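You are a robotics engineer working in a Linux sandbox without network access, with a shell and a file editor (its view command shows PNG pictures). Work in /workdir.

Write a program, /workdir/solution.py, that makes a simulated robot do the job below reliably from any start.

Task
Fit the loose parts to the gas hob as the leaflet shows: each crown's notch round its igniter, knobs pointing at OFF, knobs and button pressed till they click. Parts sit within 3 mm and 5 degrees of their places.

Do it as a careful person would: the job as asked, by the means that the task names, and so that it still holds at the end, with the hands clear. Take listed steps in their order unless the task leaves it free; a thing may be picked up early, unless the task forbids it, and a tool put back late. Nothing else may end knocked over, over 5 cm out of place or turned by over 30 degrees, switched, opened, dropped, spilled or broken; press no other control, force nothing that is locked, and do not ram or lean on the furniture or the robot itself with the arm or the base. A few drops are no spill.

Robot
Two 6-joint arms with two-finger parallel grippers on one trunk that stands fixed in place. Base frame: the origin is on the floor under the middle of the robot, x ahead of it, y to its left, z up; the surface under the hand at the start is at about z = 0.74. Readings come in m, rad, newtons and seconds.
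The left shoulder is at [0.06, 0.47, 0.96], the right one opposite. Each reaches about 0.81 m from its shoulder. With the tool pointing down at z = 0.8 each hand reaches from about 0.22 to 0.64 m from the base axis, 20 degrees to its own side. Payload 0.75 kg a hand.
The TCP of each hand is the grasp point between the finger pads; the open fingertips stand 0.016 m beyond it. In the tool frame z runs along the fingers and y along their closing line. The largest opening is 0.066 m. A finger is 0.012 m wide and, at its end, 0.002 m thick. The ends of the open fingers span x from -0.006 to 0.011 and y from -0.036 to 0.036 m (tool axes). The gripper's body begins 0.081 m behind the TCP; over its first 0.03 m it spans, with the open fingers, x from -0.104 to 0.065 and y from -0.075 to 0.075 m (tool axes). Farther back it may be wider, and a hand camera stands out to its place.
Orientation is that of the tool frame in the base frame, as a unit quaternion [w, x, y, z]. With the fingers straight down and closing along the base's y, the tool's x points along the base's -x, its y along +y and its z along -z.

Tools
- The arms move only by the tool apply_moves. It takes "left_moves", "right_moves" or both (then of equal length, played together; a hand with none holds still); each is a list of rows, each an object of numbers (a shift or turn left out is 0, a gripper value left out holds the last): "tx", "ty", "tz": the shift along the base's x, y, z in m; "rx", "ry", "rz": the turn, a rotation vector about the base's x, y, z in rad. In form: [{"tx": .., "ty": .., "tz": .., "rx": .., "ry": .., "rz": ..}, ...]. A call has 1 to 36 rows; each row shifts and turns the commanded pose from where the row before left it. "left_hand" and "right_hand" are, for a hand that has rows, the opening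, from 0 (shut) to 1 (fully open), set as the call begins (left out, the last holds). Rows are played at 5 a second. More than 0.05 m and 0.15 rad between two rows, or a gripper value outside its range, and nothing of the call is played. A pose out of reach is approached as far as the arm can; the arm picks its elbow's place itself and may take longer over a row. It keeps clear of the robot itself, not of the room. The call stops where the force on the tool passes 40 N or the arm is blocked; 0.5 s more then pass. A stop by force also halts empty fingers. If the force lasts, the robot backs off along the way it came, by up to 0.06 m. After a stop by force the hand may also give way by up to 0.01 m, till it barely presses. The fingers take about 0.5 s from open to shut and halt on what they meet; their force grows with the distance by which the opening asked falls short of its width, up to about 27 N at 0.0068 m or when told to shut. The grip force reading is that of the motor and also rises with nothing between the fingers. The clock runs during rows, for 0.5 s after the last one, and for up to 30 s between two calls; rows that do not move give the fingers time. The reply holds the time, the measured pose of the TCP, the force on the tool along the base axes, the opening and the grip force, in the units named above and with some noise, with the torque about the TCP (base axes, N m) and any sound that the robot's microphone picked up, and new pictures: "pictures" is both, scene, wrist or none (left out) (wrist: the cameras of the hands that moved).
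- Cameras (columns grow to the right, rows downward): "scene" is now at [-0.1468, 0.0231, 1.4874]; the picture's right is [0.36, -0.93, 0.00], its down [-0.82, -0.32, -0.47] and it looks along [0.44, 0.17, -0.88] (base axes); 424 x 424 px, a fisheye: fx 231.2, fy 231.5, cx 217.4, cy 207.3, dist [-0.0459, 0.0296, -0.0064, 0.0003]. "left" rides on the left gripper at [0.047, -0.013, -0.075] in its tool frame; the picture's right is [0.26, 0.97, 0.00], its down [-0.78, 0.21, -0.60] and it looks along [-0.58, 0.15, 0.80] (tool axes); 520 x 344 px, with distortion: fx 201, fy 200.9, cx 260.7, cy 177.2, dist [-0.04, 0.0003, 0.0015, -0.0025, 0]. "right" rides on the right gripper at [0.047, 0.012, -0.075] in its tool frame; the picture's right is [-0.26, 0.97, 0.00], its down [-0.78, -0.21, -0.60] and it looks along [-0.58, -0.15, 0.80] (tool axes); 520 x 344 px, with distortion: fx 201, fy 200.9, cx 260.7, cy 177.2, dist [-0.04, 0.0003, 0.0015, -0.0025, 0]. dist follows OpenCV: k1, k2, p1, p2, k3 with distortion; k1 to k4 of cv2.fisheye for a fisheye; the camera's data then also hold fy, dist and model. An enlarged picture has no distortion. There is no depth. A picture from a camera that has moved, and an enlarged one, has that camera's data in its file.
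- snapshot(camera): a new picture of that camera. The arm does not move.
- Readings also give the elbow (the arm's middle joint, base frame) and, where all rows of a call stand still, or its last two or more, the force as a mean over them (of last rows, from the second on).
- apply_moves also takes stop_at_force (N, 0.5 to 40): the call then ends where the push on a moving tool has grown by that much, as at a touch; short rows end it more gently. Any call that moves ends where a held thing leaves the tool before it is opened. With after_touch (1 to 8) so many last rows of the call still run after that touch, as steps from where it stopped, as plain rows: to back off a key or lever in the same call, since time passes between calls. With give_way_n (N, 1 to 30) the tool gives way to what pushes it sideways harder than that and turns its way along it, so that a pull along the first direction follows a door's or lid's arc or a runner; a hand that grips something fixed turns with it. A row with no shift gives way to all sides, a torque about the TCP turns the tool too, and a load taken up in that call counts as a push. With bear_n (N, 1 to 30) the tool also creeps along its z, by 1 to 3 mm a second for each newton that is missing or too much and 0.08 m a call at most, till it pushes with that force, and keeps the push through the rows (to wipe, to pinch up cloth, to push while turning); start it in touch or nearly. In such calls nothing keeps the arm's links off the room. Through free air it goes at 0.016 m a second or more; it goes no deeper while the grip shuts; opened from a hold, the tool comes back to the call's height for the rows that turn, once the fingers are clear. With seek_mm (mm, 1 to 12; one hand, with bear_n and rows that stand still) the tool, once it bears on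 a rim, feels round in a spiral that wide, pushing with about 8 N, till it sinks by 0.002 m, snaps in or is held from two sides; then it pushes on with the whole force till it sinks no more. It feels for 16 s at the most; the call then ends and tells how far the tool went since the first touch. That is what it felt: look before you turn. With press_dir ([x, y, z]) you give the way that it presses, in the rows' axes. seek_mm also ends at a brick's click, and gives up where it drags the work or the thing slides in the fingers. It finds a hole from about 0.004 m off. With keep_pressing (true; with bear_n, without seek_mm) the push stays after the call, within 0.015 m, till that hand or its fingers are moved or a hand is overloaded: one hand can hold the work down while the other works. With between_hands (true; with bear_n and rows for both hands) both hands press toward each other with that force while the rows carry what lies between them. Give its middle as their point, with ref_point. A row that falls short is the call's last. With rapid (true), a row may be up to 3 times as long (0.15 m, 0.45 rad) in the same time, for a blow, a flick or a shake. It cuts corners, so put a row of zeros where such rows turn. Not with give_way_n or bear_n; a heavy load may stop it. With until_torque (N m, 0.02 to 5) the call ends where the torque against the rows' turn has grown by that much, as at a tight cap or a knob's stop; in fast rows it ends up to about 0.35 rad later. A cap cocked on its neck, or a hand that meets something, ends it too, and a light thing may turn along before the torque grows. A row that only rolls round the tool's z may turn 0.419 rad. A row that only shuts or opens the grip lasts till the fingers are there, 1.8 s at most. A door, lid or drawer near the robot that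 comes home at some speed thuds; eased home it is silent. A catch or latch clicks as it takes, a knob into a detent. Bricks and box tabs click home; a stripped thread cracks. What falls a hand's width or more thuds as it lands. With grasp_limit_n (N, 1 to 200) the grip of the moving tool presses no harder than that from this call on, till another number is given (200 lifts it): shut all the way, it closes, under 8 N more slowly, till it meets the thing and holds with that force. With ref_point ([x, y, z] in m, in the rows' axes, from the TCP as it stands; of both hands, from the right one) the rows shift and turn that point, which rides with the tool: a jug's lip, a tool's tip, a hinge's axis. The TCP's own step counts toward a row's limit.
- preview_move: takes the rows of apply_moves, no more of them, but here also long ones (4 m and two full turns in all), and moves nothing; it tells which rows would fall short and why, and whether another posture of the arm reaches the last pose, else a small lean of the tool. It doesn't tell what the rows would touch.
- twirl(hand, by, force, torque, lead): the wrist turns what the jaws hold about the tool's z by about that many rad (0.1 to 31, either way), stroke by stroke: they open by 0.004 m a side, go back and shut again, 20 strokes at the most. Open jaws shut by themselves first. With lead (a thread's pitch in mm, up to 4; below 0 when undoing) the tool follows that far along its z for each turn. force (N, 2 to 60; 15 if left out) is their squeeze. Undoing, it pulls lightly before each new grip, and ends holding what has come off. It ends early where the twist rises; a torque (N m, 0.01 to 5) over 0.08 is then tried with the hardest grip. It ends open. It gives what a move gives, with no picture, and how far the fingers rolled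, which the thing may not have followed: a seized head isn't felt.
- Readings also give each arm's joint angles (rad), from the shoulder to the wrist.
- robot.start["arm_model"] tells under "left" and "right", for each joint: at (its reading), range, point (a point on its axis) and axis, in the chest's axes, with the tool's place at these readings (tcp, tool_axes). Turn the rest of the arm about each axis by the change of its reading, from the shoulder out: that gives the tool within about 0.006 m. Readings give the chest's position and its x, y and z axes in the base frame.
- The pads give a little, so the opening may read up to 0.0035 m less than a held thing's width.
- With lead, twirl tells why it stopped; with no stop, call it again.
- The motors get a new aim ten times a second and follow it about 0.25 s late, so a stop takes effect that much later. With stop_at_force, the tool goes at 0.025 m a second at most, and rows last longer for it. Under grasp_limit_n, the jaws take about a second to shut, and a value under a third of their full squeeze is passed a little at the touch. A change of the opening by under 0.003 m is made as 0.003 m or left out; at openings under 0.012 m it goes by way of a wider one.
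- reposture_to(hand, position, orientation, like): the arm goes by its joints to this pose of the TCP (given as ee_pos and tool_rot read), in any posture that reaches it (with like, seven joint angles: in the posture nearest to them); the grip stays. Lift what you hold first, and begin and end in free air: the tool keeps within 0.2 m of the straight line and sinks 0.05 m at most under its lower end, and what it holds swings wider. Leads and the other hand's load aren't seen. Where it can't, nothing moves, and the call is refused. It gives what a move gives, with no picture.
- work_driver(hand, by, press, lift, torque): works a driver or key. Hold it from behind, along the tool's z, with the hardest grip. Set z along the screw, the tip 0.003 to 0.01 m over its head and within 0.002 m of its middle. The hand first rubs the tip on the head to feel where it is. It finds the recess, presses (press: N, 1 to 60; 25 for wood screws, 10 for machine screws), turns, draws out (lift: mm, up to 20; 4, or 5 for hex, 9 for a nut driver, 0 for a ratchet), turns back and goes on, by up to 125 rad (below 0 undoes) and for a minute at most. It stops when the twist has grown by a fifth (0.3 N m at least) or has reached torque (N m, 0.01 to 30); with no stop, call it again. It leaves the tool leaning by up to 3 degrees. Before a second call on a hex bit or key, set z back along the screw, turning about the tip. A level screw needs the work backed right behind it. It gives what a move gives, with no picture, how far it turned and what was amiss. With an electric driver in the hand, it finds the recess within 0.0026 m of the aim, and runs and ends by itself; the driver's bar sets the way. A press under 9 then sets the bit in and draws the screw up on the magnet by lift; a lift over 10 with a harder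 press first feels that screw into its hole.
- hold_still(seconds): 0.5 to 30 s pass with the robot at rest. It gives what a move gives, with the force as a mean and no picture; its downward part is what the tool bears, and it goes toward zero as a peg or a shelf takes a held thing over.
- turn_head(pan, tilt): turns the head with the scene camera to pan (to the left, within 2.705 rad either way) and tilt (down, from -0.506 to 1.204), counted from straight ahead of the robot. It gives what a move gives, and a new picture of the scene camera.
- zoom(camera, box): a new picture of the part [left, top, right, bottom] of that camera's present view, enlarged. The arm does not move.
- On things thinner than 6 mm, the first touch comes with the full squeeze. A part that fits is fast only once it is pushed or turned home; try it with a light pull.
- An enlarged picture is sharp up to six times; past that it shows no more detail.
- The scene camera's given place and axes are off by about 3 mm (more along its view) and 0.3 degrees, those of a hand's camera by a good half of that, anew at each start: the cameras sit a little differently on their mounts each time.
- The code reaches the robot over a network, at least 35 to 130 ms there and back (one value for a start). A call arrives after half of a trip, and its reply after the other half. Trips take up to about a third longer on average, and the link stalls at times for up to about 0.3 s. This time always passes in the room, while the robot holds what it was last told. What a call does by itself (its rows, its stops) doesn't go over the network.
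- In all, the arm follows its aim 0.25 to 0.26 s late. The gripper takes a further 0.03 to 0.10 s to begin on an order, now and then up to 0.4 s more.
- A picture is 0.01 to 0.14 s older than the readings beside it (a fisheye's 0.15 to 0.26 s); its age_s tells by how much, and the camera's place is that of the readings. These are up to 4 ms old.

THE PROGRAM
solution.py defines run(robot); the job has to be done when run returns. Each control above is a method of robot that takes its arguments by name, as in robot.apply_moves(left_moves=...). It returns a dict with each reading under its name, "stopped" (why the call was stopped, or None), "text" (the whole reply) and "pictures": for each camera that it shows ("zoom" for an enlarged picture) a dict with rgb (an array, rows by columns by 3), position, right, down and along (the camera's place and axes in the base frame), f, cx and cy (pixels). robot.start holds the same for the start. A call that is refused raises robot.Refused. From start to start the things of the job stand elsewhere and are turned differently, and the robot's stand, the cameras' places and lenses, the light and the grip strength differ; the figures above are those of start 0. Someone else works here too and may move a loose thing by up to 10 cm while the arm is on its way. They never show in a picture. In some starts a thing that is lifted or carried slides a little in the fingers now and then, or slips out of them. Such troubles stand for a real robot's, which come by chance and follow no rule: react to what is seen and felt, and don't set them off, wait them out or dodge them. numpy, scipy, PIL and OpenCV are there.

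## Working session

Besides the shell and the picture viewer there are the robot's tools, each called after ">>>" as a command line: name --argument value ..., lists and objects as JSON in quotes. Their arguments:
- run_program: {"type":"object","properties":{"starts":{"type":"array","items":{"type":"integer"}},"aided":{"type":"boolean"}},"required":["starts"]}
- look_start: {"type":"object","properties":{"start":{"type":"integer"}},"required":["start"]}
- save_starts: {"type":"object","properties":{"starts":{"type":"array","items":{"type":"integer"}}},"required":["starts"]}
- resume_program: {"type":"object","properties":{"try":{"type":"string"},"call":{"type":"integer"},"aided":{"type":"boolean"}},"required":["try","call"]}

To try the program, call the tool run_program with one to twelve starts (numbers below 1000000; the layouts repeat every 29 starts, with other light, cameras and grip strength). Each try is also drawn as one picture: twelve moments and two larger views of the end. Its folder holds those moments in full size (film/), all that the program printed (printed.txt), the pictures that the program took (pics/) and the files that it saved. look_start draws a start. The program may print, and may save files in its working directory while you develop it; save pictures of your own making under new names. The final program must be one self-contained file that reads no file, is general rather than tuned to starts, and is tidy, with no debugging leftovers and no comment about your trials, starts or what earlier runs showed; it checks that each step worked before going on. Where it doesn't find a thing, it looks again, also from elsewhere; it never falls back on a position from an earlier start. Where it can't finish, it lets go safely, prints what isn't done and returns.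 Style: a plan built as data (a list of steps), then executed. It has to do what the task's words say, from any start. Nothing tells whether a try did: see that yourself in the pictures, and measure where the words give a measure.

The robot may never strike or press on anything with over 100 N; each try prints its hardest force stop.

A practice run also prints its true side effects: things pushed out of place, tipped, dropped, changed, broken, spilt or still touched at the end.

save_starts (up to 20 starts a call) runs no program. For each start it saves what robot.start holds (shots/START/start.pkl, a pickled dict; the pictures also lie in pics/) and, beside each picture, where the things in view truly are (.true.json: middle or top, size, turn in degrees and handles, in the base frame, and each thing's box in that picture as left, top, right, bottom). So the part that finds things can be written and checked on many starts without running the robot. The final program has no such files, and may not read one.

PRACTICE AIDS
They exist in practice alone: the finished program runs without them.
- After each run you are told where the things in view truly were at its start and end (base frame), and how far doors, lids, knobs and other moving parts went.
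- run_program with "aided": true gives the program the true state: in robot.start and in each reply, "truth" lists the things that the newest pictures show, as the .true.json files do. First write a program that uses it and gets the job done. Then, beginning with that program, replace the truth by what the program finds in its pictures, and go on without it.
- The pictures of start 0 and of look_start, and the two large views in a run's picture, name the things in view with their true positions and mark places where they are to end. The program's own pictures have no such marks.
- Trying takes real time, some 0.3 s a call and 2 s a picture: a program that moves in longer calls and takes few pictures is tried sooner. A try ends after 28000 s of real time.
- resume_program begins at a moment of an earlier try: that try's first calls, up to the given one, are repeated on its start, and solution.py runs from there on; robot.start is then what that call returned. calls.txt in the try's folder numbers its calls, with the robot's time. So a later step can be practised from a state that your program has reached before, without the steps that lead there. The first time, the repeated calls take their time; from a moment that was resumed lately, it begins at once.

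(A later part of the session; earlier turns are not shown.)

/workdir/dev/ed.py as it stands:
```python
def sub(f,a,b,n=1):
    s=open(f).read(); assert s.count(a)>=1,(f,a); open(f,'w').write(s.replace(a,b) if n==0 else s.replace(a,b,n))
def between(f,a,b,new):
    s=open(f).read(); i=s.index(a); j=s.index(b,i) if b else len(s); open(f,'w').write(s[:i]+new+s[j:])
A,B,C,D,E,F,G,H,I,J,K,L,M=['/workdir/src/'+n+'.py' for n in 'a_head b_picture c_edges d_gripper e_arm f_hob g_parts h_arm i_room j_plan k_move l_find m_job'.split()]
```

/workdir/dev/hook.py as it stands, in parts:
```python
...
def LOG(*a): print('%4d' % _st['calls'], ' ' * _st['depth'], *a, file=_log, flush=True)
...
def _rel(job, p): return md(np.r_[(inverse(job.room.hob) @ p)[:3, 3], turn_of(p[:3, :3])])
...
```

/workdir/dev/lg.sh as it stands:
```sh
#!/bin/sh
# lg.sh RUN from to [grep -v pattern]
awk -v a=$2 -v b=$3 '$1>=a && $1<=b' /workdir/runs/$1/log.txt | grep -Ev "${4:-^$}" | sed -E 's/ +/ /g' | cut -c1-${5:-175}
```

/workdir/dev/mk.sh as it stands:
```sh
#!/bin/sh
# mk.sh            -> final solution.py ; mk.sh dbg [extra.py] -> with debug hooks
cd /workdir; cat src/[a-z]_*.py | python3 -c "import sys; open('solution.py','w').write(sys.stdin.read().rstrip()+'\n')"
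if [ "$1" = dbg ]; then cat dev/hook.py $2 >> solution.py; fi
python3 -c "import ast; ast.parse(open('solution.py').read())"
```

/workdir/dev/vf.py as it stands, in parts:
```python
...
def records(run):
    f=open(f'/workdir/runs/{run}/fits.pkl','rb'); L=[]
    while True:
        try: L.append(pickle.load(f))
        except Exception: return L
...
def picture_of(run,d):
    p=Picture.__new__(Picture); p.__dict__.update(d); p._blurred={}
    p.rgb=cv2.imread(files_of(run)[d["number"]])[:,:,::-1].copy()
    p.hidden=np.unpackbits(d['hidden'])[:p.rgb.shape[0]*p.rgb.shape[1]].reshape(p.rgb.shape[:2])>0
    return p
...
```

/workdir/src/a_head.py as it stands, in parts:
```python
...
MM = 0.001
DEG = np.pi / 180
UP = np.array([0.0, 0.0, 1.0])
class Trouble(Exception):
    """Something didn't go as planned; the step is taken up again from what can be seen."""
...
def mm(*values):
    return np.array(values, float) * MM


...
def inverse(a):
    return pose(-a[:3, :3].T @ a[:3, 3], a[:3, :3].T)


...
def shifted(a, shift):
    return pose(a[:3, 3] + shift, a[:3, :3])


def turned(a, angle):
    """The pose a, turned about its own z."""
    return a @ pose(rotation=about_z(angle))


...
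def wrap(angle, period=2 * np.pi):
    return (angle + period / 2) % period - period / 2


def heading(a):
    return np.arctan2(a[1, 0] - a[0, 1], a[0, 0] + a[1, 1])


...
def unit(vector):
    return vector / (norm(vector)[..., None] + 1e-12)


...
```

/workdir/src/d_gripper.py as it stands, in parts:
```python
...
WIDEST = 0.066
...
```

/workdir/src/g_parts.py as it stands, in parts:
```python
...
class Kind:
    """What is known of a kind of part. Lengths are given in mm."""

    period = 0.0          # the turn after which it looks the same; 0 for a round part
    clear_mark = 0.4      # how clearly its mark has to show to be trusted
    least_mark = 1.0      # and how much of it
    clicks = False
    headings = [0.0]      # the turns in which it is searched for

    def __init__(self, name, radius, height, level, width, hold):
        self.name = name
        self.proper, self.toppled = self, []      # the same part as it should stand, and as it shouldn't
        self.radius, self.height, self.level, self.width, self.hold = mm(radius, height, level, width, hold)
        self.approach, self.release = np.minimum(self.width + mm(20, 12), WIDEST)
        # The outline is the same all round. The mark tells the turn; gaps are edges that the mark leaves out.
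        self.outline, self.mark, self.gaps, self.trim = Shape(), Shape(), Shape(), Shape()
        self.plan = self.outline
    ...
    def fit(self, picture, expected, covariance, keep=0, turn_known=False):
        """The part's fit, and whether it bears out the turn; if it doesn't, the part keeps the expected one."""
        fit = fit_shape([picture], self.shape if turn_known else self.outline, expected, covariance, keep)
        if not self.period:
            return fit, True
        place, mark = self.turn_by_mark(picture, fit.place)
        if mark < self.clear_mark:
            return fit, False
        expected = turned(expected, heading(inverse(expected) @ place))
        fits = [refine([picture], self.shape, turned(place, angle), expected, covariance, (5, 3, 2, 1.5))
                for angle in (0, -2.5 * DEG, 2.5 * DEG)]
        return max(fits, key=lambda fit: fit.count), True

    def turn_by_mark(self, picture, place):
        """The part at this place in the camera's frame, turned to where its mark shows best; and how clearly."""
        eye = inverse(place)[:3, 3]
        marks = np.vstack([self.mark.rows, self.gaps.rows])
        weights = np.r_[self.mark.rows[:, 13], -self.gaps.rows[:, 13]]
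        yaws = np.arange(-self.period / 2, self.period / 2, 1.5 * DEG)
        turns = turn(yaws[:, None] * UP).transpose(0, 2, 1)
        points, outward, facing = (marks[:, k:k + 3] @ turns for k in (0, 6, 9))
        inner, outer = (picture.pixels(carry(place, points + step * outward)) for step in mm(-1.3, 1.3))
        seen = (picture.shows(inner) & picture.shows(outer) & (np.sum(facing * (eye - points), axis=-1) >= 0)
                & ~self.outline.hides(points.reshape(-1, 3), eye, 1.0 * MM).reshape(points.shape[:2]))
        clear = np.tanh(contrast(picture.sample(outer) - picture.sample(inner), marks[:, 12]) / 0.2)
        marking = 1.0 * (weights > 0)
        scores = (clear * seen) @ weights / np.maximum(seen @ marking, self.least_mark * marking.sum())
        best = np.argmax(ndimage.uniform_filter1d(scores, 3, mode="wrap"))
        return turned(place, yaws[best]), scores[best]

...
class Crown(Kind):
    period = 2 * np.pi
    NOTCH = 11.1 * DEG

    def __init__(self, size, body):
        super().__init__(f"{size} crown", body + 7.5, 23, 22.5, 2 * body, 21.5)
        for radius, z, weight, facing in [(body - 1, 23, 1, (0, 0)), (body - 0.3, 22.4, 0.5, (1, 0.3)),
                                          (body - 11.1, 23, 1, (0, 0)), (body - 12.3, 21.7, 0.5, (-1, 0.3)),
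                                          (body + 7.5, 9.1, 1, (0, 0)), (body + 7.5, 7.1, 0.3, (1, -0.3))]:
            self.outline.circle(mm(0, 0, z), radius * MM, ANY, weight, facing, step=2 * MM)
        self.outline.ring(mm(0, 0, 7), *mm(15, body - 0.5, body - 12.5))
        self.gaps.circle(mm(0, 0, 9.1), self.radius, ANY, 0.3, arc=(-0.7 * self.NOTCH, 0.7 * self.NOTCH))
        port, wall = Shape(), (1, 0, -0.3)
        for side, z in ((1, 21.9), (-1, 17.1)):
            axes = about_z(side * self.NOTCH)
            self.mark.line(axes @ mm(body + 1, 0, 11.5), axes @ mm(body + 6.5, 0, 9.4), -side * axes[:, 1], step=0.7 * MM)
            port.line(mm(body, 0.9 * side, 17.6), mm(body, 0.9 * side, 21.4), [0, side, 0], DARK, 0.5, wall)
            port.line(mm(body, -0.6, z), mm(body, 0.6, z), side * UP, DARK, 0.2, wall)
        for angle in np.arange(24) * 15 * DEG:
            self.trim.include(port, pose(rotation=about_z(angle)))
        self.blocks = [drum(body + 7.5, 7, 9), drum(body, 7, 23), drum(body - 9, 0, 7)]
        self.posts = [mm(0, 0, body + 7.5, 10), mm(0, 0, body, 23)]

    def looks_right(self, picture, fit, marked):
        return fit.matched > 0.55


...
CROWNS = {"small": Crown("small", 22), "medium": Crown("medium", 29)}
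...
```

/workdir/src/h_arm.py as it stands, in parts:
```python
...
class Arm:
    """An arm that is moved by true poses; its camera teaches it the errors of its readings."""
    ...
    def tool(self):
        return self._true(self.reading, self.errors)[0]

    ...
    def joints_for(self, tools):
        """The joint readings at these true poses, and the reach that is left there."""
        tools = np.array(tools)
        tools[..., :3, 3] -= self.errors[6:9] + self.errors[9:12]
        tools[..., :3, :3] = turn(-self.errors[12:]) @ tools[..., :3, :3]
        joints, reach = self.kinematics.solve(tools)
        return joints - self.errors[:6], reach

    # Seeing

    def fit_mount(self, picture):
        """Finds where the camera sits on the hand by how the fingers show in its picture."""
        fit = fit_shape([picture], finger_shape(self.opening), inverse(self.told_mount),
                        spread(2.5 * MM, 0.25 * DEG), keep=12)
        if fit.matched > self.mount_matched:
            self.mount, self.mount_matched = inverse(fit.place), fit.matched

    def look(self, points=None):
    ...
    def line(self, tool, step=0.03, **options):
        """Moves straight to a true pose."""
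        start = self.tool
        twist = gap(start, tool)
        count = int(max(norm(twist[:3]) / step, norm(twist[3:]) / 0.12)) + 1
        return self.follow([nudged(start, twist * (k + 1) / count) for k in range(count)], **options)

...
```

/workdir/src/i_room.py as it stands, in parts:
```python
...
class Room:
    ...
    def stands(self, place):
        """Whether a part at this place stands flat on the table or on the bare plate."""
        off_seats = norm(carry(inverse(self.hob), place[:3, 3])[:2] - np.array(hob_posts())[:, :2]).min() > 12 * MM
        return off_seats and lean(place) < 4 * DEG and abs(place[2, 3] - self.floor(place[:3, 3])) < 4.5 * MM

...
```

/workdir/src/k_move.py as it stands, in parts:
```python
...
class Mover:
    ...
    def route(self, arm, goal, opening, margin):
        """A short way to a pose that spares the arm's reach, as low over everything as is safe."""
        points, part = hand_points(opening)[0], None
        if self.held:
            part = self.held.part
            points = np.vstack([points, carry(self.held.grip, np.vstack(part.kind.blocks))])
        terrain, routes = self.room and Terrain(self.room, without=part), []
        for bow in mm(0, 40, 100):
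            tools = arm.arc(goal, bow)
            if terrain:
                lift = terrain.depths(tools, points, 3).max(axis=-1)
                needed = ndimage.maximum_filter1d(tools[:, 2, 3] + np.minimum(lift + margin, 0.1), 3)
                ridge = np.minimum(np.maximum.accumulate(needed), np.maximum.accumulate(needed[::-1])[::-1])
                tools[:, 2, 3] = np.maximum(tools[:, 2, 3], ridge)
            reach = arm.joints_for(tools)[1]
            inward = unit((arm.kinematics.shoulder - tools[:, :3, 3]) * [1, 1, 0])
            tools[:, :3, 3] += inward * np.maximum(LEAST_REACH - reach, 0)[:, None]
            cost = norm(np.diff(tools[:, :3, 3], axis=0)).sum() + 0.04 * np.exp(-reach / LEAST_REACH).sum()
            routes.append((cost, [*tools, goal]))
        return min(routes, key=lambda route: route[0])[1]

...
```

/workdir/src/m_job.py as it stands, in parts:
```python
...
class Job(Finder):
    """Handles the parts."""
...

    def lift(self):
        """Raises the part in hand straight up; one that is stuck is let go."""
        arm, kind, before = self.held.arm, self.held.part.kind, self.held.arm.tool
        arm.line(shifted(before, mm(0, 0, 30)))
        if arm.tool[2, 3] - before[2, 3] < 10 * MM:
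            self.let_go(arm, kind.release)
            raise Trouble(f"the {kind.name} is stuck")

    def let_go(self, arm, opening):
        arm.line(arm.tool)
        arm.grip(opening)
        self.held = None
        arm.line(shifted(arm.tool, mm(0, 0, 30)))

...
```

View /workdir/view/a.png

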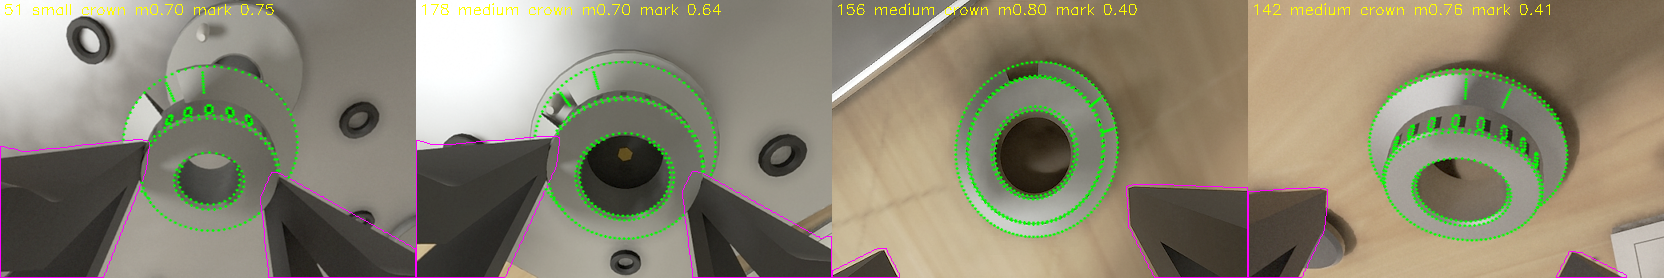

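```bash
cd /workdir && python3 - <<'EOF'
exec(open('dev/ed.py').read())
sub(G,'''    period = 0.0          # the turn after which it looks the same; 0 for a round part
    clear_mark = 0.4      # how clearly its mark has to show to be trusted
    least_mark = 1.0      # and how much of it
''','''    period = 0.0          # the turn after which it looks the same; 0 for a round part
    pitch = 2 * np.pi     # the turn after which it looks the same but for its mark
    clear_mark = 0.4      # how clearly its mark has to show to be trusted
    clearer_mark = 0.0    # how much more clearly, if that goes against a known turn
    least_mark = 1.0      # and how much of it
''')
sub(G,'''        place, mark = self.turn_by_mark(picture, fit.place)
''','''        change = heading(inverse(expected) @ fit.place)
        fit.place = turned(fit.place, wrap(change, self.pitch) - change)
        place, mark = self.turn_by_mark(picture, fit.place, turn_known)
''')
sub(G,'def turn_by_mark(self, picture, place):','def turn_by_mark(self, picture, place, turn_known):')
sub(G,'''        best = np.argmax(ndimage.uniform_filter1d(scores, 3, mode="wrap"))
''','''        scores -= self.clearer_mark * turn_known * (np.abs(yaws) > 9 * DEG)
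        best = np.argmax(ndimage.uniform_filter1d(scores, 3, mode="wrap"))
''')
sub(G,'''    period = 2 * np.pi
    NOTCH = 11.1 * DEG
''','''    period, pitch = 2 * np.pi, 15 * DEG
    clear_mark, clearer_mark = 0.45, 0.2
    NOTCH = 11.1 * DEG
''')
sub(G,'''        for angle in np.arange(24) * 15 * DEG:
            self.trim''','''        for angle in np.arange(24) * self.pitch:
            self.trim''')
between(M,'    def lift(self):','    def let_go','''    def lift(self):
        """Raises the part in hand. One that lies too far out for that is drawn nearer; one that is stuck is let go."""
        arm, part, before = self.held.arm, self.held.part, self.held.arm.tool
        for nearer in mm(0, 15, 30) if self.room.stands(part.place) else [0]:
            arm.line(shifted(before, 30 * MM * UP + nearer * arm.inward(before)))
            if arm.tool[2, 3] - before[2, 3] > 10 * MM:
                return
        self.let_go(arm, part.kind.release)
        raise Trouble(f"the {part.kind.name} is stuck")

''')
sub(H,'''    # Seeing
''','''    def inward(self, tools):
        """The level direction from these poses toward the shoulder."""
        return unit((self.kinematics.shoulder - tools[..., :3, 3]) * [1, 1, 0])

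    # Seeing
''')
sub(K,'''            inward = unit((arm.kinematics.shoulder - tools[:, :3, 3]) * [1, 1, 0])
            tools[:, :3, 3] += inward * np''','''            tools[:, :3, 3] += arm.inward(tools) * np''')
EOF
cat > dev/t37.py <<'EOF'
exec(open('/workdir/dev/vf.py').read().split("if __name__")[0])
for run,n in [('021_start31',51),('018_start18',178),('021_start46',142),('021_start42',132),('021_start42',134),('021_start42',158),('021_start31',55)]:
    r=[r for r in records(run) if r['pics'][0]['number']==n and 'crown' in r['shape']][0]; p=picture_of(run,r['pics'][0]); k=CROWNS[r['shape'].split()[0]]
    fit,marked=k.fit(p,r['e'],r['c'],8,True); print(run,n,marked,'%.2f'%fit.matched,'yaw change %.1f (was %.1f)'%(heading(inverse(r['e'])@fit.place)/DEG,heading(inverse(r['e'])@r['place'])/DEG))
EOF
python3 dev/t37.py
```

```text
021_start31 51 False 0.75 yaw change -0.0 (was -14.9)
018_start18 178 True 0.74 yaw change 0.0 (was -17.4)
021_start46 142 False 0.89 yaw change 0.4 (was -175.6)
021_start42 132 False 0.81 yaw change 0.3 (was -14.7)
021_start42 134 False 0.82 yaw change -0.0 (was -15.0)
021_start42 158 True 0.77 yaw change 30.3 (was 30.3)
021_start31 55 True 0.84 yaw change 14.9 (was 14.9)
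```

```bash
cd /workdir && cat > dev/x_drop.py <<'EOF'

_st['limit'] = 2600
_follow = Arm.follow
def _dropping(self, tools, *a, **k):
    job = _st['job']
    if job and job.held and job.held.arm is self and _st.get('crossing') and len(tools) > 6 and _st['rng'].random() < _st.get('p', 0.25):
        n = _st['rng'].integers(2, len(tools) - 2)
        r = _follow(self, tools[:n])
        if not r['stopped']:
            kind = job.held.part.kind
            LOG('DROPPING', kind.name, _rel(job, self.tool @ job.held.grip))
            _follow(self, tools[n:n + 2], opening=min(WIDEST, kind.width + 0.012))
            raise Trouble('the part slipped out of the fingers')
        return r
    return _follow(self, tools, *a, **k)
Arm.follow = _dropping
_cross = Job.cross
def _crossing(self, *a, **k):
    _st['job'] = self; _st['crossing'] = True
    if 'rng' not in _st: _st['rng'] = np.random.default_rng(int(abs(self.link.robot.start['left_ee_pos'][0] * 1e4 + self.link.robot.start['right_ee_pos'][1] * 1e6)))
    try: return _cross(self, *a, **k)
    finally: _st['crossing'] = False
Job.cross = _crossing
EOF
rm -rf src_bak4; cp -r src src_bak4
sh dev/mk.sh dbg dev/x_drop.py
```

```text
(no output)
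```

>>> run_program --starts '[52,53,54,30,32,33]' --aided true

```text
start 52: the program ran to its end; ended at 1553 s after 1076 calls; force stops 0; side effects: none; picture: runs/022_start52/film.png
truly, at the start (base frame, m): medium burner crown middle [0.627, -0.145, 0.751], turned -99.0 degrees; medium burner cap middle [0.418, -0.222, 0.746], turned -5.0 degrees; pan support middle [0.322, 0.571, 0.763], turned -82.0 degrees; medium burner crown middle [0.32, -0.163, 0.751], turned -170.0 degrees; medium burner cap middle [0.609, -0.412, 0.746], turned 123.0 degrees; pan support middle [0.503, 0.599, 0.763], turned -86.0 degrees; small burner crown middle [0.507, -0.115, 0.751], turned -50.0 degrees; small burner cap middle [0.443, -0.321, 0.746], turned 22.0 degrees; pan support middle [0.449, 0.779, 0.763], turned 166.0 degrees; hob knob middle [0.409, -0.147, 0.752], turned 125.0 degrees; hob knob middle [0.403, -0.415, 0.752], turned -139.0 degrees; hob knob middle [0.332, -0.268, 0.752], turned -76.0 degrees; spark button cap middle [0.541, -0.29, 0.748], turned -162.0 degrees; gas hob middle [0.44, 0.2, 0.773], turned -90.0 degrees
truly, at the end (base frame, m): medium burner crown middle [0.528, 0.065, 0.798], turned -90.0 degrees; medium burner cap middle [0.528, 0.065, 0.81], turned 1.0 degrees; pan support middle [0.528, 0.065, 0.809], turned 90.0 degrees; medium burner crown middle [0.528, 0.345, 0.798], turned -90.0 degrees; medium burner cap middle [0.528, 0.345, 0.81], turned -125.0 degrees; pan support middle [0.353, 0.26, 0.809], turned -180.0 degrees; small burner cap middle [0.351, 0.261, 0.81], turned -166.0 degrees; pan support middle [0.528, 0.346, 0.809], turned 90.0 degrees; hob knob middle [0.383, -0.043, 0.752],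 turned -180.0 degrees; hob knob middle [0.302, 0.005, 0.801], turned -91.0 degrees; hob knob middle [0.302, 0.06, 0.801], turned -89.0 degrees; spark button cap middle [0.385, 0.005, 0.797], turned -72.0 degrees
Not done: left knob (no hand can get at the toppled knob)

start 53: the program ran to its end; ended at 4503 s after 2328 calls; force stops 4, the hardest at 47 N; side effects: none; picture: runs/022_start53/film.png
truly, at the start (base frame, m): medium burner crown middle [0.577, -0.065, 0.751], turned -80.0 degrees; medium burner cap middle [0.525, -0.199, 0.746], turned 154.0 degrees; pan support middle [0.381, 0.602, 0.763], turned -88.0 degrees; medium burner crown middle [0.363, -0.096, 0.751], turned -84.0 degrees; medium burner cap middle [0.687, -0.148, 0.746], turned -123.0 degrees; pan support middle [0.66, 0.614, 0.763], turned -91.0 degrees; small burner crown middle [0.454, -0.044, 0.751], turned -98.0 degrees; small burner cap middle [0.579, -0.322, 0.746], turned 26.0 degrees; pan support middle [0.457, 0.824, 0.763], turned -71.0 degrees; hob knob middle [0.378, -0.283, 0.752], turned 64.0 degrees; hob knob middle [0.355, -0.198, 0.752], turned 96.0 degrees; hob knob middle [0.416, -0.218, 0.752], turned 12.0 degrees; spark button cap middle [0.458, -0.357, 0.748], turned 59.0 degrees; gas hob middle [0.49, 0.25, 0.773], turned -90.0 degrees
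truly, at the end (base frame, m): medium burner crown middle [0.579, 0.113, 0.798], turned -90.0 degrees; medium burner cap middle [0.557, 0.143, 0.81], turned -60.0 degrees; pan support middle [0.577, 0.102, 0.809], turned 20.0 degrees; medium burner crown middle [0.578, 0.394, 0.798], turned -98.0 degrees; medium burner cap middle [0.578, 0.394, 0.81], turned -29.0 degrees; pan support middle [0.66, 0.614, 0.763], turned -91.0 degrees; small burner crown middle [0.403, 0.31, 0.798], turned -90.0 degrees; small burner cap middle [0.403, 0.31, 0.81], turned 102.0 degrees; pan support middle [0.404, 0.309, 0.809], turned -180.0 degrees; hob knob middle [0.37, 0.01, 0.76], turned -146.0 degrees; hob knob middle [0.353, 0.11, 0.801], turned -89.0 degrees; hob knob middle [0.353, 0.165, 0.801], turned -89.0 degrees; spark button cap middle [0.436, 0.055, 0.797], turned 134.0 degrees
Not done: rear right cap (no medium cap was found)
Not done: rear left pan support (not seen to be right)
Not done: rear right pan support (not seen to be right)
Not done: right knob (the part slipped out of the fingers)

start 54: the program ran to its end; ended at 1530 s after 1044 calls; force stops 0; side effects: none; picture: runs/022_start54/film.png
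truly, at the start (base frame, m): medium burner crown middle [0.524, 0.038, 0.751], turned -172.0 degrees; medium burner cap middle [0.395, -0.08, 0.746], turned 83.0 degrees; pan support middle [0.343, 0.703, 0.763], turned -99.0 degrees; medium burner crown middle [0.292, 0.039, 0.751], turned -142.0 degrees; medium burner cap middle [0.584, -0.144, 0.746], turned 122.0 degrees; pan support middle [0.648, 0.71, 0.763], turned -173.0 degrees; small burner crown middle [0.399, 0.013, 0.751], turned -94.0 degrees; small burner cap middle [0.327, -0.254, 0.746], turned -173.0 degrees; pan support middle [0.348, 0.928, 0.763], turned -4.0 degrees; hob knob middle [0.307, -0.059, 0.752], turned 25.0 degrees; hob knob middle [0.299, -0.123, 0.752], turned -136.0 degrees; hob knob middle [0.472, -0.201, 0.752], turned -122.0 degrees; spark button cap middle [0.486, -0.287, 0.748], turned -149.0 degrees; gas hob middle [0.44, 0.35, 0.773], turned -90.0 degrees; gas hob leaflet middle [0.775, 0.274, 0.873], turned -82.0 degrees
truly, at the end (base frame, m): medium burner crown middle [0.528, 0.216, 0.798], turned -90.0 degrees; medium burner cap middle [0.527, 0.494, 0.81], turned -157.0 degrees; pan support middle [0.352, 0.41, 0.809], turned -180.0 degrees; medium burner crown middle [0.527, 0.495, 0.798], turned -90.0 degrees; medium burner cap middle [0.527, 0.216, 0.81], turned -148.0 degrees; pan support middle [0.631, 0.521, 0.801], turned 158.0 degrees; small burner crown middle [0.353, 0.41, 0.798], turned -90.0 degrees; small burner cap middle [0.352, 0.41, 0.81], turned -97.0 degrees; pan support middle [0.528, 0.495, 0.809], turned 0.0 degrees; hob knob middle [0.302, 0.155, 0.801], turned -91.0 degrees; hob knob middle [0.302, 0.265, 0.801], turned -91.0 degrees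; hob knob middle [0.302, 0.21, 0.801], turned -90.0 degrees; spark button cap middle [0.385, 0.155, 0.797], turned -140.0 degrees; gas hob middle [0.44, 0.35, 0.773], turned -90.0 degrees
Not done: rear right pan support (no pan support was found)

start 30: the program ran to its end; ended at 2500 s after 1552 calls; force stops 3, the hardest at 44 N; side effects: none; picture: runs/022_start30/film.png
truly, at the start (base frame, m): medium burner crown middle [0.521, -0.085, 0.751], turned -103.0 degrees; medium burner cap middle [0.446, -0.358, 0.746], turned -8.0 degrees; pan support middle [0.33, 0.611, 0.763], turned -71.0 degrees; medium burner crown middle [0.303, -0.095, 0.751], turned -159.0 degrees; medium burner cap middle [0.57, -0.255, 0.746], turned -98.0 degrees; pan support middle [0.603, 0.611, 0.763], turned -128.0 degrees; small burner crown middle [0.41, -0.093, 0.751], turned -89.0 degrees; small burner cap middle [0.661, -0.302, 0.746], turned 70.0 degrees; pan support middle [0.423, 0.816, 0.763], turned 93.0 degrees; hob knob middle [0.293, -0.192, 0.752], turned -31.0 degrees; hob knob middle [0.404, -0.175, 0.752], turned 64.0 degrees; hob knob middle [0.485, -0.17, 0.752], turned 91.0 degrees; spark button cap middle [0.363, -0.227, 0.748], turned 14.0 degrees; gas hob middle [0.44, 0.25, 0.773], turned -90.0 degrees
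truly, at the end (base frame, m): medium burner crown middle [0.528, 0.116, 0.798], turned -90.0 degrees; medium burner cap middle [0.529, 0.394, 0.81], turned 136.0 degrees; pan support middle [0.528, 0.116, 0.809], turned 90.0 degrees; medium burner crown middle [0.529, 0.395, 0.798], turned -89.0 degrees; medium burner cap middle [0.529, 0.116, 0.81], turned 26.0 degrees; pan support middle [0.529, 0.396, 0.809], turned -180.0 degrees; small burner crown middle [0.353, 0.31, 0.798], turned -90.0 degrees; small burner cap middle [0.353, 0.31, 0.81], turned 42.0 degrees; pan support middle [0.352, 0.31, 0.809], turned 0.0 degrees; hob knob middle [0.302, 0.055, 0.801], turned -90.0 degrees; hob knob middle [0.302, 0.11, 0.801], turned -89.0 degrees; hob knob middle [0.338, 0.149, 0.798], turned -100.0 degrees; spark button cap middle [0.385, 0.055, 0.797], turned -64.0 degrees; gas hob middle [0.44, 0.25, 0.773], turned -90.0 degrees
Not done: middle knob (the knob has slid too far in the fingers)
Not done: left knob (no hand can get at the toppled knob)

start 32: the program ran to its end; ended at 1749 s after 1087 calls; force stops 0; side effects: none; picture: runs/022_start32/film.png
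truly, at the start (base frame, m): medium burner crown middle [0.592, 0.098, 0.751], turned 164.0 degrees; medium burner cap middle [0.404, -0.025, 0.746], turned -2.0 degrees; pan support middle [0.341, 0.758, 0.763], turned -91.0 degrees; medium burner crown middle [0.287, 0.088, 0.751], turned -146.0 degrees; medium burner cap middle [0.573, -0.08, 0.746], turned -176.0 degrees; pan support middle [0.627, 0.753, 0.763], turned -113.0 degrees; small burner crown middle [0.489, 0.066, 0.751], turned -95.0 degrees; small burner cap middle [0.324, -0.022, 0.746], turned -75.0 degrees; pan support middle [0.45, 0.979, 0.763], turned -172.0 degrees; hob knob middle [0.296, -0.131, 0.752], turned 44.0 degrees; hob knob middle [0.402, -0.131, 0.752], turned -125.0 degrees; hob knob middle [0.487, -0.017, 0.752], turned -145.0 degrees; spark button cap middle [0.52, -0.183, 0.748], turned 50.0 degrees; gas hob middle [0.44, 0.4, 0.773], turned -90.0 degrees; gas hob leaflet middle [0.765, 0.283, 0.873], turned -89.0 degrees
truly, at the end (base frame, m): medium burner crown middle [0.528, 0.266, 0.798], turned -90.0 degrees; medium burner cap middle [0.453, 0.149, 0.766], turned -36.0 degrees; pan support middle [0.352, 0.459, 0.809], turned 180.0 degrees; medium burner crown middle [0.528, 0.546, 0.798], turned -90.0 degrees; medium burner cap middle [0.528, 0.546, 0.81], turned 4.0 degrees; pan support middle [0.627, 0.753, 0.763], turned -113.0 degrees; small burner crown middle [0.352, 0.46, 0.798], turned -90.0 degrees; small burner cap middle [0.352, 0.46, 0.81], turned -167.0 degrees; pan support middle [0.528, 0.544, 0.809], turned 91.0 degrees; hob knob middle [0.302, 0.26, 0.801], turned -91.0 degrees; hob knob middle [0.302, 0.205, 0.801], turned -90.0 degrees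; hob knob middle [0.302, 0.315, 0.801], turned -91.0 degrees; spark button cap middle [0.385, 0.205, 0.797], turned 90.0 degrees; gas hob middle [0.44, 0.4, 0.773], turned -90.0 degrees
Not done: rear right cap (no medium cap was found)
Not done: rear right pan support (not seen to be right)

start 33: the program ran to its end; ended at 1241 s after 872 calls; force stops 0; side effects: none; picture: runs/022_start33/film.png
truly, at the start (base frame, m): medium burner crown middle [0.697, -0.176, 0.751], turned 15.0 degrees; medium burner cap middle [0.559, -0.311, 0.746], turned -43.0 degrees; pan support middle [0.387, 0.503, 0.763], turned -93.0 degrees; medium burner crown middle [0.456, -0.187, 0.751], turned -168.0 degrees; medium burner cap middle [0.701, -0.3, 0.746], turned -12.0 degrees; pan support middle [0.608, 0.503, 0.763], turned -113.0 degrees; small burner crown middle [0.556, -0.161, 0.751], turned -169.0 degrees; small burner cap middle [0.39, -0.455, 0.746], turned -4.0 degrees; pan support middle [0.57, 0.712, 0.763], turned -91.0 degrees; hob knob middle [0.358, -0.327, 0.752], turned -172.0 degrees; hob knob middle [0.367, -0.192, 0.752], turned -126.0 degrees; hob knob middle [0.468, -0.295, 0.752], turned -138.0 degrees; spark button cap middle [0.632, -0.403, 0.748], turned -131.0 degrees; gas hob middle [0.49, 0.15, 0.773], turned -90.0 degrees
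truly, at the end (base frame, m): medium burner crown middle [0.578, 0.014, 0.798], turned -90.0 degrees; medium burner cap middle [0.578, 0.294, 0.81], turned 62.0 degrees; pan support middle [0.401, 0.211, 0.809], turned 180.0 degrees; medium burner cap middle [0.577, 0.014, 0.81], turned 49.0 degrees; pan support middle [0.577, 0.295, 0.809], turned -180.0 degrees; small burner crown middle [0.403, 0.21, 0.798], turned -91.0 degrees; small burner cap middle [0.404, 0.21, 0.81], turned -131.0 degrees; pan support middle [0.578, 0.015, 0.809], turned -90.0 degrees; hob knob middle [0.352, 0.065, 0.801], turned -88.0 degrees; hob knob middle [0.352, 0.01, 0.801], turned -88.0 degrees; hob knob middle [0.352, -0.045, 0.801], turned -88.0 degrees; spark button cap middle [0.435, -0.045, 0.797], turned -85.0 degrees
```

```bash
cd /workdir && cat > dev/drops.sh <<'EOF'
#!/bin/sh
# drops.sh RUN [from to]
awk -v a=${2:-0} -v b=${3:-99999} '$1>=a && $1<=b' /workdir/runs/$1/log.txt | grep -E "DROPPING|TROUBLE|STOPPED|ADOPT|ACT (uncover|put_aside)|END .*False|CRASH" | grep -Ev "it sank|slipped out|ADOPT .*(\[\]|13)$" | sed -E 's/ +/ /g; s/\(the readings.*//; s/; the commanded.*//; s/apply_moves stopped in//; s/sightings -> //; s/\.[0-9]//g; s/TROUBLE (the )?/T /; s/isn.t where it was/lost/; s/lies otherwise than planned for/otherwise/' | tr -d "'()" | awk '{k=$0; sub(/^ *[0-9]+ /,"",k); if(k==p){n++}else{if(n)printf " x%d",n+1; printf "%s%s",(k~/^DROP/?"\n":" |"),$0; n=0}; p=k} END{print ""}'
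EOF
for s in 52 54 32 33 30; do echo "=== $s"; sh dev/drops.sh 022_start$s; done
```

```text
=== 52

 156 DROPPING medium crown [23 47 45 -1 -1 -174] | 158 T medium crown lost | 162 ADOPT 1 [medium crown, [22 46 0 -0 -0 -174]]
 245 DROPPING medium crown [38 -146 45 -1 -0 -169] | 247 T medium crown lost | 259 ADOPT 3 [medium crown, [41 -132 6 21 -6 -154]]
 346 DROPPING small cap [-102 4 59 -0 0 105] | 348 T small cap lost | 352 ADOPT 1 [small cap, [-101 4 0 0 0 -0]]
 366 DROPPING small cap [-95 15 49 0 0 6] | 368 T small cap lost | 396 ADOPT 1 [small cap, [-96 17 0 0 0 0]] | 399 T small cap otherwise
 538 DROPPING medium cap [-101 -347 1 -0 -0 20] | 540 T medium cap lost | 544 ADOPT 1 [medium cap, [-105 -350 -45 0 0 -0]]
 561 DROPPING medium cap [25 -184 48 -0 0 0] | 563 T medium cap lost | 568 ADOPT 1 [medium cap, [9 -186 0 0 0 -0]]
 664 DROPPING pan support [27 513 -7 -0 0 20] | 666 T pan support lost | 670 ADOPT 1 [pan support, [29 512 -45 0 0 20]] | 713 T pan support lost | 717 ADOPT 2 [pan support, [-35 365 -45 0 0 -32]]
 776 DROPPING knob [-65 -322 4 -0 1 -99] | 778 T knob lost | 782 ADOPT 1 [toppled knob, [-58 -246 -45 0 0 0]]
 892 DROPPING knob [-114 -417 -0 -0 0 10] | 894 T knob lost | 898 ADOPT 1 [knob, [-113 -418 -45 0 0 10]]
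 915 DROPPING knob [-122 -402 -10 -0 0 10] | 917 T knob lost | 921 ADOPT 1 [knob, [-127 -412 -45 0 0 19]] | 976 T no hand can get at the toppled knob x16 | 976 END left knob False 1516s |1071 END left knob False 1690s
=== 54

 92 DROPPING medium crown [38 58 45 -0 0 171] | 94 T medium crown lost | 98 ADOPT 1 [medium crown, [49 66 0 0 0 169]]
 153 DROPPING medium crown [77 -196 43 -0 -1 142] | 155 T medium crown lost | 162 ADOPT 1 [medium crown, [78 -200 0 0 0 142]]
 432 DROPPING pan support [-94 163 53 -0 -0 -13] | 434 T pan support lost | 438 ADOPT 1 [pan support, [-94 164 0 0 0 -13]]
 528 DROPPING pan support [192 173 74 -0 -0 -71] | 530 T pan support lost | 647 END rear right pan support False 1018s
 895 DROPPING spark button [-80 -467 -8 -0 -1 -8] | 897 T spark button lost | 901 ADOPT 2 [toppled spark button, [-71 -501 -45 0 0 1]] |1030 END rear right pan support False 1620s
=== 32
 | 19 ADOPT 41 12 | 68 ADOPT 1 [pan support, [184 354 -45 0 0 21]]
 142 DROPPING medium crown [4 2 36 -0 0 165] | 144 T medium crown lost | 152 ADOPT 1 [medium crown, [3 -0 0 0 0 -0]] | 160 T medium crown otherwise
 328 DROPPING medium cap [12 -259 30 -1 1 -52] | 330 T medium cap lost | 521 END rear right cap False 993s
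 649 DROPPING knob [-143 -328 5 -0 0 -10] | 651 T knob lost | 655 ADOPT 2 [knob, [-144 -326 -45 0 0 -10]]
 726 DROPPING knob [-153 -500 -10 0 0 167] | 728 T knob lost | 732 ADOPT 1 [knob, [-166 -503 -45 0 0 167]]
 923 DROPPING spark button [52 -560 -7 0 -0 3] | 925 T spark button lost | 929 ADOPT 2 [spark button, [50 -559 -45 0 0 -0]]
 945 DROPPING spark button [31 -534 -10 -0 0 3] | 947 T spark button lost | 951 ADOPT 2 [spark button, [30 -532 -45 0 0 -0]]
 991 DROPPING spark button [-98 -318 11 -0 -0 20] | 993 T spark button lost | 997 ADOPT 1 [spark button, [-104 -317 -45 0 0 0]] |1067 END rear right cap False 1849s
=== 33

 46 DROPPING small crown [-24 -185 32 0 0 113] | 48 T small crown lost | 56 ADOPT 1 [small crown, [-21 -185 0 0 0 112]]
 75 DROPPING small crown [-61 -39 52 -1 -0 146] | 77 T small crown lost | 81 ADOPT 1 [small crown, [-60 -36 0 0 0 146]]
 164 DROPPING medium crown [-66 -87 30 1 -0 158] | 166 T medium crown lost | 175 ADOPT 1 [medium crown, [-74 -83 0 0 0 167]]
 307 DROPPING small cap [-88 -194 28 -2 -0 -53] | 309 T small cap lost | 314 ADOPT 1 [small cap, [-84 -191 0 0 0 -0]] | 514 T pan support lost | 518 ADOPT 1 [pan support, [42 336 -45 0 0 22]]
=== 30

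 84 DROPPING small crown [-71 -45 43 -0 0 165] | 86 T small crown lost | 94 ADOPT 1 [small crown, [-71 -46 0 0 0 -0]] | 102 T small crown otherwise | 185 T medium crown lost | 189 ADOPT 1 [medium crown, [18 -339 -45 0 0 166]]
 286 DROPPING small cap [-71 -430 8 -4 -2 -150] | 288 T small cap lost | 292 ADOPT 1 [small cap, [-64 -429 -45 0 0 0]]
 378 DROPPING medium cap [-116 -356 -8 0 -0 38] | 380 T medium cap lost | 384 ADOPT 1 [medium cap, [-117 -356 -45 0 0 0]]
 476 DROPPING medium cap [-121 -297 26 -0 0 63] | 478 T medium cap lost | 486 ADOPT 1 [medium cap, [-140 -293 -45 0 0 -0]]
 581 DROPPING pan support [26 217 45 -1 -0 -107] | 583 T pan support lost | 588 ADOPT 1 [pan support, [25 278 -18 -24 -11 -41]]
 675 DROPPING knob [-144 -273 28 -1 0 13] | 677 T knob lost | 681 ADOPT 1 [toppled knob, [-164 -258 -45 0 0 -0]] | 811 T knob lost | 815 ADOPT 1 [knob, [-13 -420 -45 0 0 132]]
 950 DROPPING knob [-173 -212 53 1 1 100] | 952 T knob lost | 956 ADOPT 3 [knob, [-172 -211 0 0 0 100]]
 969 DROPPING knob [-147 -136 51 0 1 40] | 971 T knob lost |1034 ADOPT 1 [toppled knob, [-240 -321 -45 -0 -0 -179]] |1036 T toppled knob lost |1058 ADOPT 4 [toppled knob, [-246 -330 -49 -3 2 -91]] |1058 T no hand can get at the toppled knob x10 |1058 END left knob False 1930s |1149 T knob lost |1154 ADOPT 3 [knob, [-130 -135 25 -0 -0 15]] |1197 STOPPED  row 2 left hand: the force on the tool passed its limit at 44 N  |1204 T knob has slid too far in the fingers |1205 ACT put_aside |1242 T knob has slid too far in the fingers |1243 ACT put_aside |1247 T knob is stuck |1249 T knob lost |1253 ADOPT 3 [toppled knob, [-171 -90 0 0 0 -0]] |1342 STOPPED  row 2 left hand: the force on the tool passed its limit at 40 N  |1350 T knob has slid too far in the fingers |1351 ACT put_aside |1398 STOPPED  row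 2 left hand: the force on the tool passed its limit at 40 N  |1405 T knob has slid too far in the fingers |1406 ACT put_aside |1449 T knob doesnt lie in the fingers as it should |1450 ACT put_aside |1504 T knob has slid too far in the fingers |1505 ACT put_aside |1537 T knob has slid too far in the fingers |1537 END middle knob False 3342s |1537 END left knob False 3342s |1538 ACT put_aside
```

```bash
cd /workdir && sh dev/drops.sh 022_start53 | cut -c1-1500; sh dev/lg.sh 022_start30 1135 1157 "fit .*hob|cross|steer|line|settle|grip" 170
```

```text
 321 DROPPING medium cap [3 -59 42 -0 0 38] | 323 T medium cap lost | 327 ADOPT 2 [medium cap, [1 -61 0 0 0 0]]
 341 DROPPING medium cap [76 90 53 -0 0 -10] | 343 T medium cap lost
 478 DROPPING medium cap [101 -320 -1 -0 0 9] | 480 T medium cap lost | 484 ADOPT 1 [medium cap, [84 -327 -45 0 0 0]]
 499 DROPPING medium cap [-56 -311 -3 0 0 34] | 501 T medium cap lost | 509 ADOPT 1 [medium cap, [-59 -308 -47 -0 -1 -0]] | 581 END rear right cap False 1035s
 598 DROPPING pan support [-110 236 23 -0 0 -82] | 600 T pan support lost | 605 ADOPT 4 [pan support, [-88 262 -15 -25 9 41]] |1268 END rear left pan support False 2813s
1287 DROPPING knob [-127 -232 38 -3 0 13] |1289 T knob lost |1298 ADOPT 1 [toppled knob, [-243 -190 -46 0 3 -180]] |1300 T toppled knob otherwise |1318 T fingers missed the toppled knob |1323 T toppled knob lost |1333 ADOPT 3 [toppled knob, [-244 -213 -45 -1 9 179]] |1335 T toppled knob otherwise |1351 T fingers missed the toppled knob |1353 T toppled knob otherwise |1367 T fingers missed the toppled knob |1369 T toppled knob lost |1373 ADOPT 1 [toppled knob, [-244 -221 -46 -1 1 179]] |1375 T toppled knob otherwise |1380 T toppled knob lost |1399 ADOPT 2 [toppled knob, [-121 -343 -45 0 0 -0]]
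1442 DROPPING toppled knob [-70 -510 0 23 -7 123] |1444 T toppled knob lost |1474 ADOPT 2 [toppled knob, [-57 -309 -45 -0 -0 -151]]
1490 DROPPING knob [-153 -239 33 -2 1 27] |1491 END right knob False 3301s |1492 T knob lost |1567 ADOPT 3 [medium cap, [78 89 11 15 -0 -0]]
1614 DROPPING knob [-170 -271 25 0 -0 -68] |1616 T knob lost |1620 ADOPT 2 [knob, [-171 -271 -45 0 0 -69]]
1633 DROPPING knob [-158 -252 23 0 -0 -56] |1635 T knob lost |1648 ADOPT 3 [toppled knob, [-147 -340 -45 0 0 -0]]
1663 DROPPING toppled knob [-89 -437 5 34 -86 135] |1665 T toppled knob lost |1669 ADOPT 1 [toppled knob, [-68 -512 -45 -0 -0 -98]]
1686 DROPPING toppled knob [-70 -559 -6 -17 -14 -113] |1688 T toppled knob lost |1698 ADOPT 2 [toppled knob, [-97 -611 -45 0 0 0]]
1711 DROPPING toppled knob [-115 -649 -5 -2 -8 17] |1713 T toppled knob lost |1717 ADOPT 1 [knob, [-49 -676 -45 0 0 -20]] |2059 T medium cap has slid too far in the fingers |2060 ACT put_aside |2070 STOPPED  row 3 left hand: the arm was blocked hand on something outside |2075 T medium cap lost |2079 ADOPT 1 [medium cap, [18 -69 0 0 0 -0]] |2091 STOPPED  row 2 left hand: the force on the tool passed its limit at 40 N  |2095 STOPPED  row 4 left hand: the force on the tool passed its limit at 40 N  |2102 STOPPED  row 4 left hand: the force on the tool passed its limit at 47 N  |2106 T fingers missed the medium cap |2123 STOPPED  row 4 left hand: the force on the tool passed its limit at 40 N  |2127 T fingers missed the medium cap
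2145 DROPPING medium cap [80 -105 53 -2 1 -84] |2147 T medium cap lost |2156 ADOPT 1 [medium cap, [69 -92 0 4 -0 0]] |2158 T medium cap lost |2162 ADOPT 1 [medium cap, [69 -93 0 0 0 -0]] |2172 T medium cap lost |2314 END rear right cap False 5496s |2317 END rear left pan support False 5506s |2317 END right knob False 5506s
1136 fit 1136 pan support m0.64 n299 [0.1 -0.2 0.3 0.0 -0.0 -0.0] mark 0.50
1136 fit 1136 pan support m0.64 n299 [-0.4 0.8 0.8 0.0 -0.2 -0.0] mark 0.50
1137 MEASURE pan support True True at [87.3 145.8 811.5] yaw -45.0 tilt 0.1 TRUE [89.0 146.0 809.0] yaw -135 tilt 0 ERR [-1.7 -0.2 2.5] 0.0
1137 CHECK rear left pan support ok [0.1 1.1 0.5 0.1 0.0] [89.0 146.0 809.0] yaw -135 tilt 0 ERR [-1.7 -0.2 2.5] 0.0
1137 END rear left pan support True 2127s
1137 STEP rear right pan support
1139 fit 1139 pan support m0.67 n318 [0.2 0.2 -0.6 0.0 -0.1 -0.0] mark 0.61
1139 fit 1139 pan support m0.67 n319 [-1.4 1.4 -0.7 0.0 -0.2 -0.0] mark 0.60
1140 MEASURE pan support True True at [86.3 -133.8 810.5] yaw -134.9 tilt 0.1 TRUE [88.0 -134.0 809.0] yaw 135 tilt 0 ERR [-1.7 0.2 1.5] 0.1
1140 CHECK rear right pan support ok [-0.4 2.0 -0.5 0.1 0.1] [88.0 -134.0 809.0] yaw 135 tilt 0 ERR [-1.7 0.2 1.5] 0.1
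1140 END rear right pan support True 2131s
1140 STEP right knob
1142 fit 1142 knob m0.84 n148 [-1.0 -0.3 -0.3 -0.0 0.1 -0.3] mark 1.00
1142 fit 1142 knob m0.84 n147 [-0.4 -0.1 -2.0 0.1 -0.4 -0.3] mark 1.00
1143 MEASURE knob True True at [-137.9 -194.4 798.9] yaw 0.3 tilt 0.4 TRUE [-138.0 -195.0 801.0] yaw 0 tilt 0 ERR [0.1 0.6 -2.1] 0.3
1143 CHECK right knob ok [0.1 0.6 -1.9 0.4 0.3] [-138.0 -195.0 801.0] yaw 0 tilt 0 ERR [0.1 0.6 -2.1] 0.3
1143 END right knob True 2135s
1143 STEP middle knob
1145 fit 1145 knob m0.40 n71 [-0.1 -0.0 -0.4 0.1 0.1 0.0] mark 0.46
1145 fit 1145 knob m0.40 n71 [0.2 0.2 -1.8 0.2 -0.3 -0.0] mark 0.46
1145 fit 1145 knob m0.40 n71 [-0.1 0.0 -0.5 0.1 0.1 0.0] mark 0.46
1145 MEASURE knob False True at [-137.8 -139.8 799.3] yaw 0.9 tilt 0.4 TRUE [-138.0 -140.0 801.0] yaw 1 tilt 0 ERR [0.2 0.2 -1.7] -0.1
1147 fit 1147 knob m0.42 n72 [1.7 -0.2 -0.1 -0.1 0.6 -0.0] mark 0.31
1147 fit 1147 knob m0.41 n72 [1.9 -0.0 -1.5 0.0 0.2 -0.0] mark 0.31
1147 fit 1147 knob m0.42 n72 [1.7 -0.2 -0.1 -0.1 0.6 -0.0] mark 0.31
1147 MEASURE knob False True at [-137.8 -139.8 799.3] yaw 0.9 tilt 0.4 TRUE [-138.0 -140.0 801.0] yaw 1 tilt 0 ERR [0.2 0.2 -1.7] -0.1
1149 fit 1149 knob m0.37 n65 [0.4 0.3 -0.5 -0.0 -0.2 -0.0] mark 0.26
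1149 fit 1149 knob m0.37 n65 [0.7 0.5 -1.8 -0.0 -0.5 -0.0] mark 0.25
1149 fit 1149 knob m0.37 n65 [0.4 0.3 -0.5 -0.1 -0.2 -0.0] mark 0.26
1149 MEASURE knob False True at [-137.8 -139.8 799.3] yaw 0.9 tilt 0.4 TRUE [-138.0 -140.0 801.0] yaw 1 tilt 0 ERR [0.2 0.2 -1.7] -0.1
1149 TROUBLE the knob isn't where it was
1149 ACT find
1151 fit 1151 knob m0.66 n97 [-1.2 -1.1 -0.7 0.1 -0.0 4.3] mark 0.98 spot
1151 ADOPT 1 sightings -> []
1151 fit 1151 knob m0.50 n87 [-2.3 -0.3 0.1 -2.6 -1.3 3.6] mark 0.99 spot
1151 fit 1151 knob m0.65 n94 [-0.1 -0.3 -0.2 -3.1 -2.1 1.0] mark 0.99 spot
1151 fit 1151 knob m0.62 n104 [-1.0 -0.8 1.1 -2.2 -2.6 18.5] mark 1.00 spot
1153 fit 1153 knob m0.87 n138 [-2.1 0.2 6.6 1.7 2.5 -2.6] mark 1.00
1154 MEASURE knob True True at [-131.0 -135.1 822.9] yaw 15.9 tilt 0.4 TRUE [-131.0 -135.0 825.0] yaw 16 tilt 0 ERR [-0.0 -0.1 -2.1] -0.1
1154 ADOPT 3 sightings -> [('knob', '[-130.9 -135.1 25.4 -0.0 -0.4 15.9]')]
1154 LEG left knob from [-130.9 -135.1 25.4 -0.0 -0.4 15.9] to [-138.0 -140.0 3.3 0.0 0.0 0.0] final cost 0.1 tilt 0 q [0.96 0.47 1.7 0. 0.97 0.18]
1156 fit 1156 knob m0.79 n138 [0.6 0.5 -0.2 0.1 0.1 -0.2] mark 1.00
1157 MEASURE knob True True at [-130.7 -135.2 822.9] yaw 15.7 tilt 0.3 TRUE [-131.0 -135.0 825.0] yaw 16 tilt 0 ERR [0.3 -0.2 -2.1] -0.3
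```

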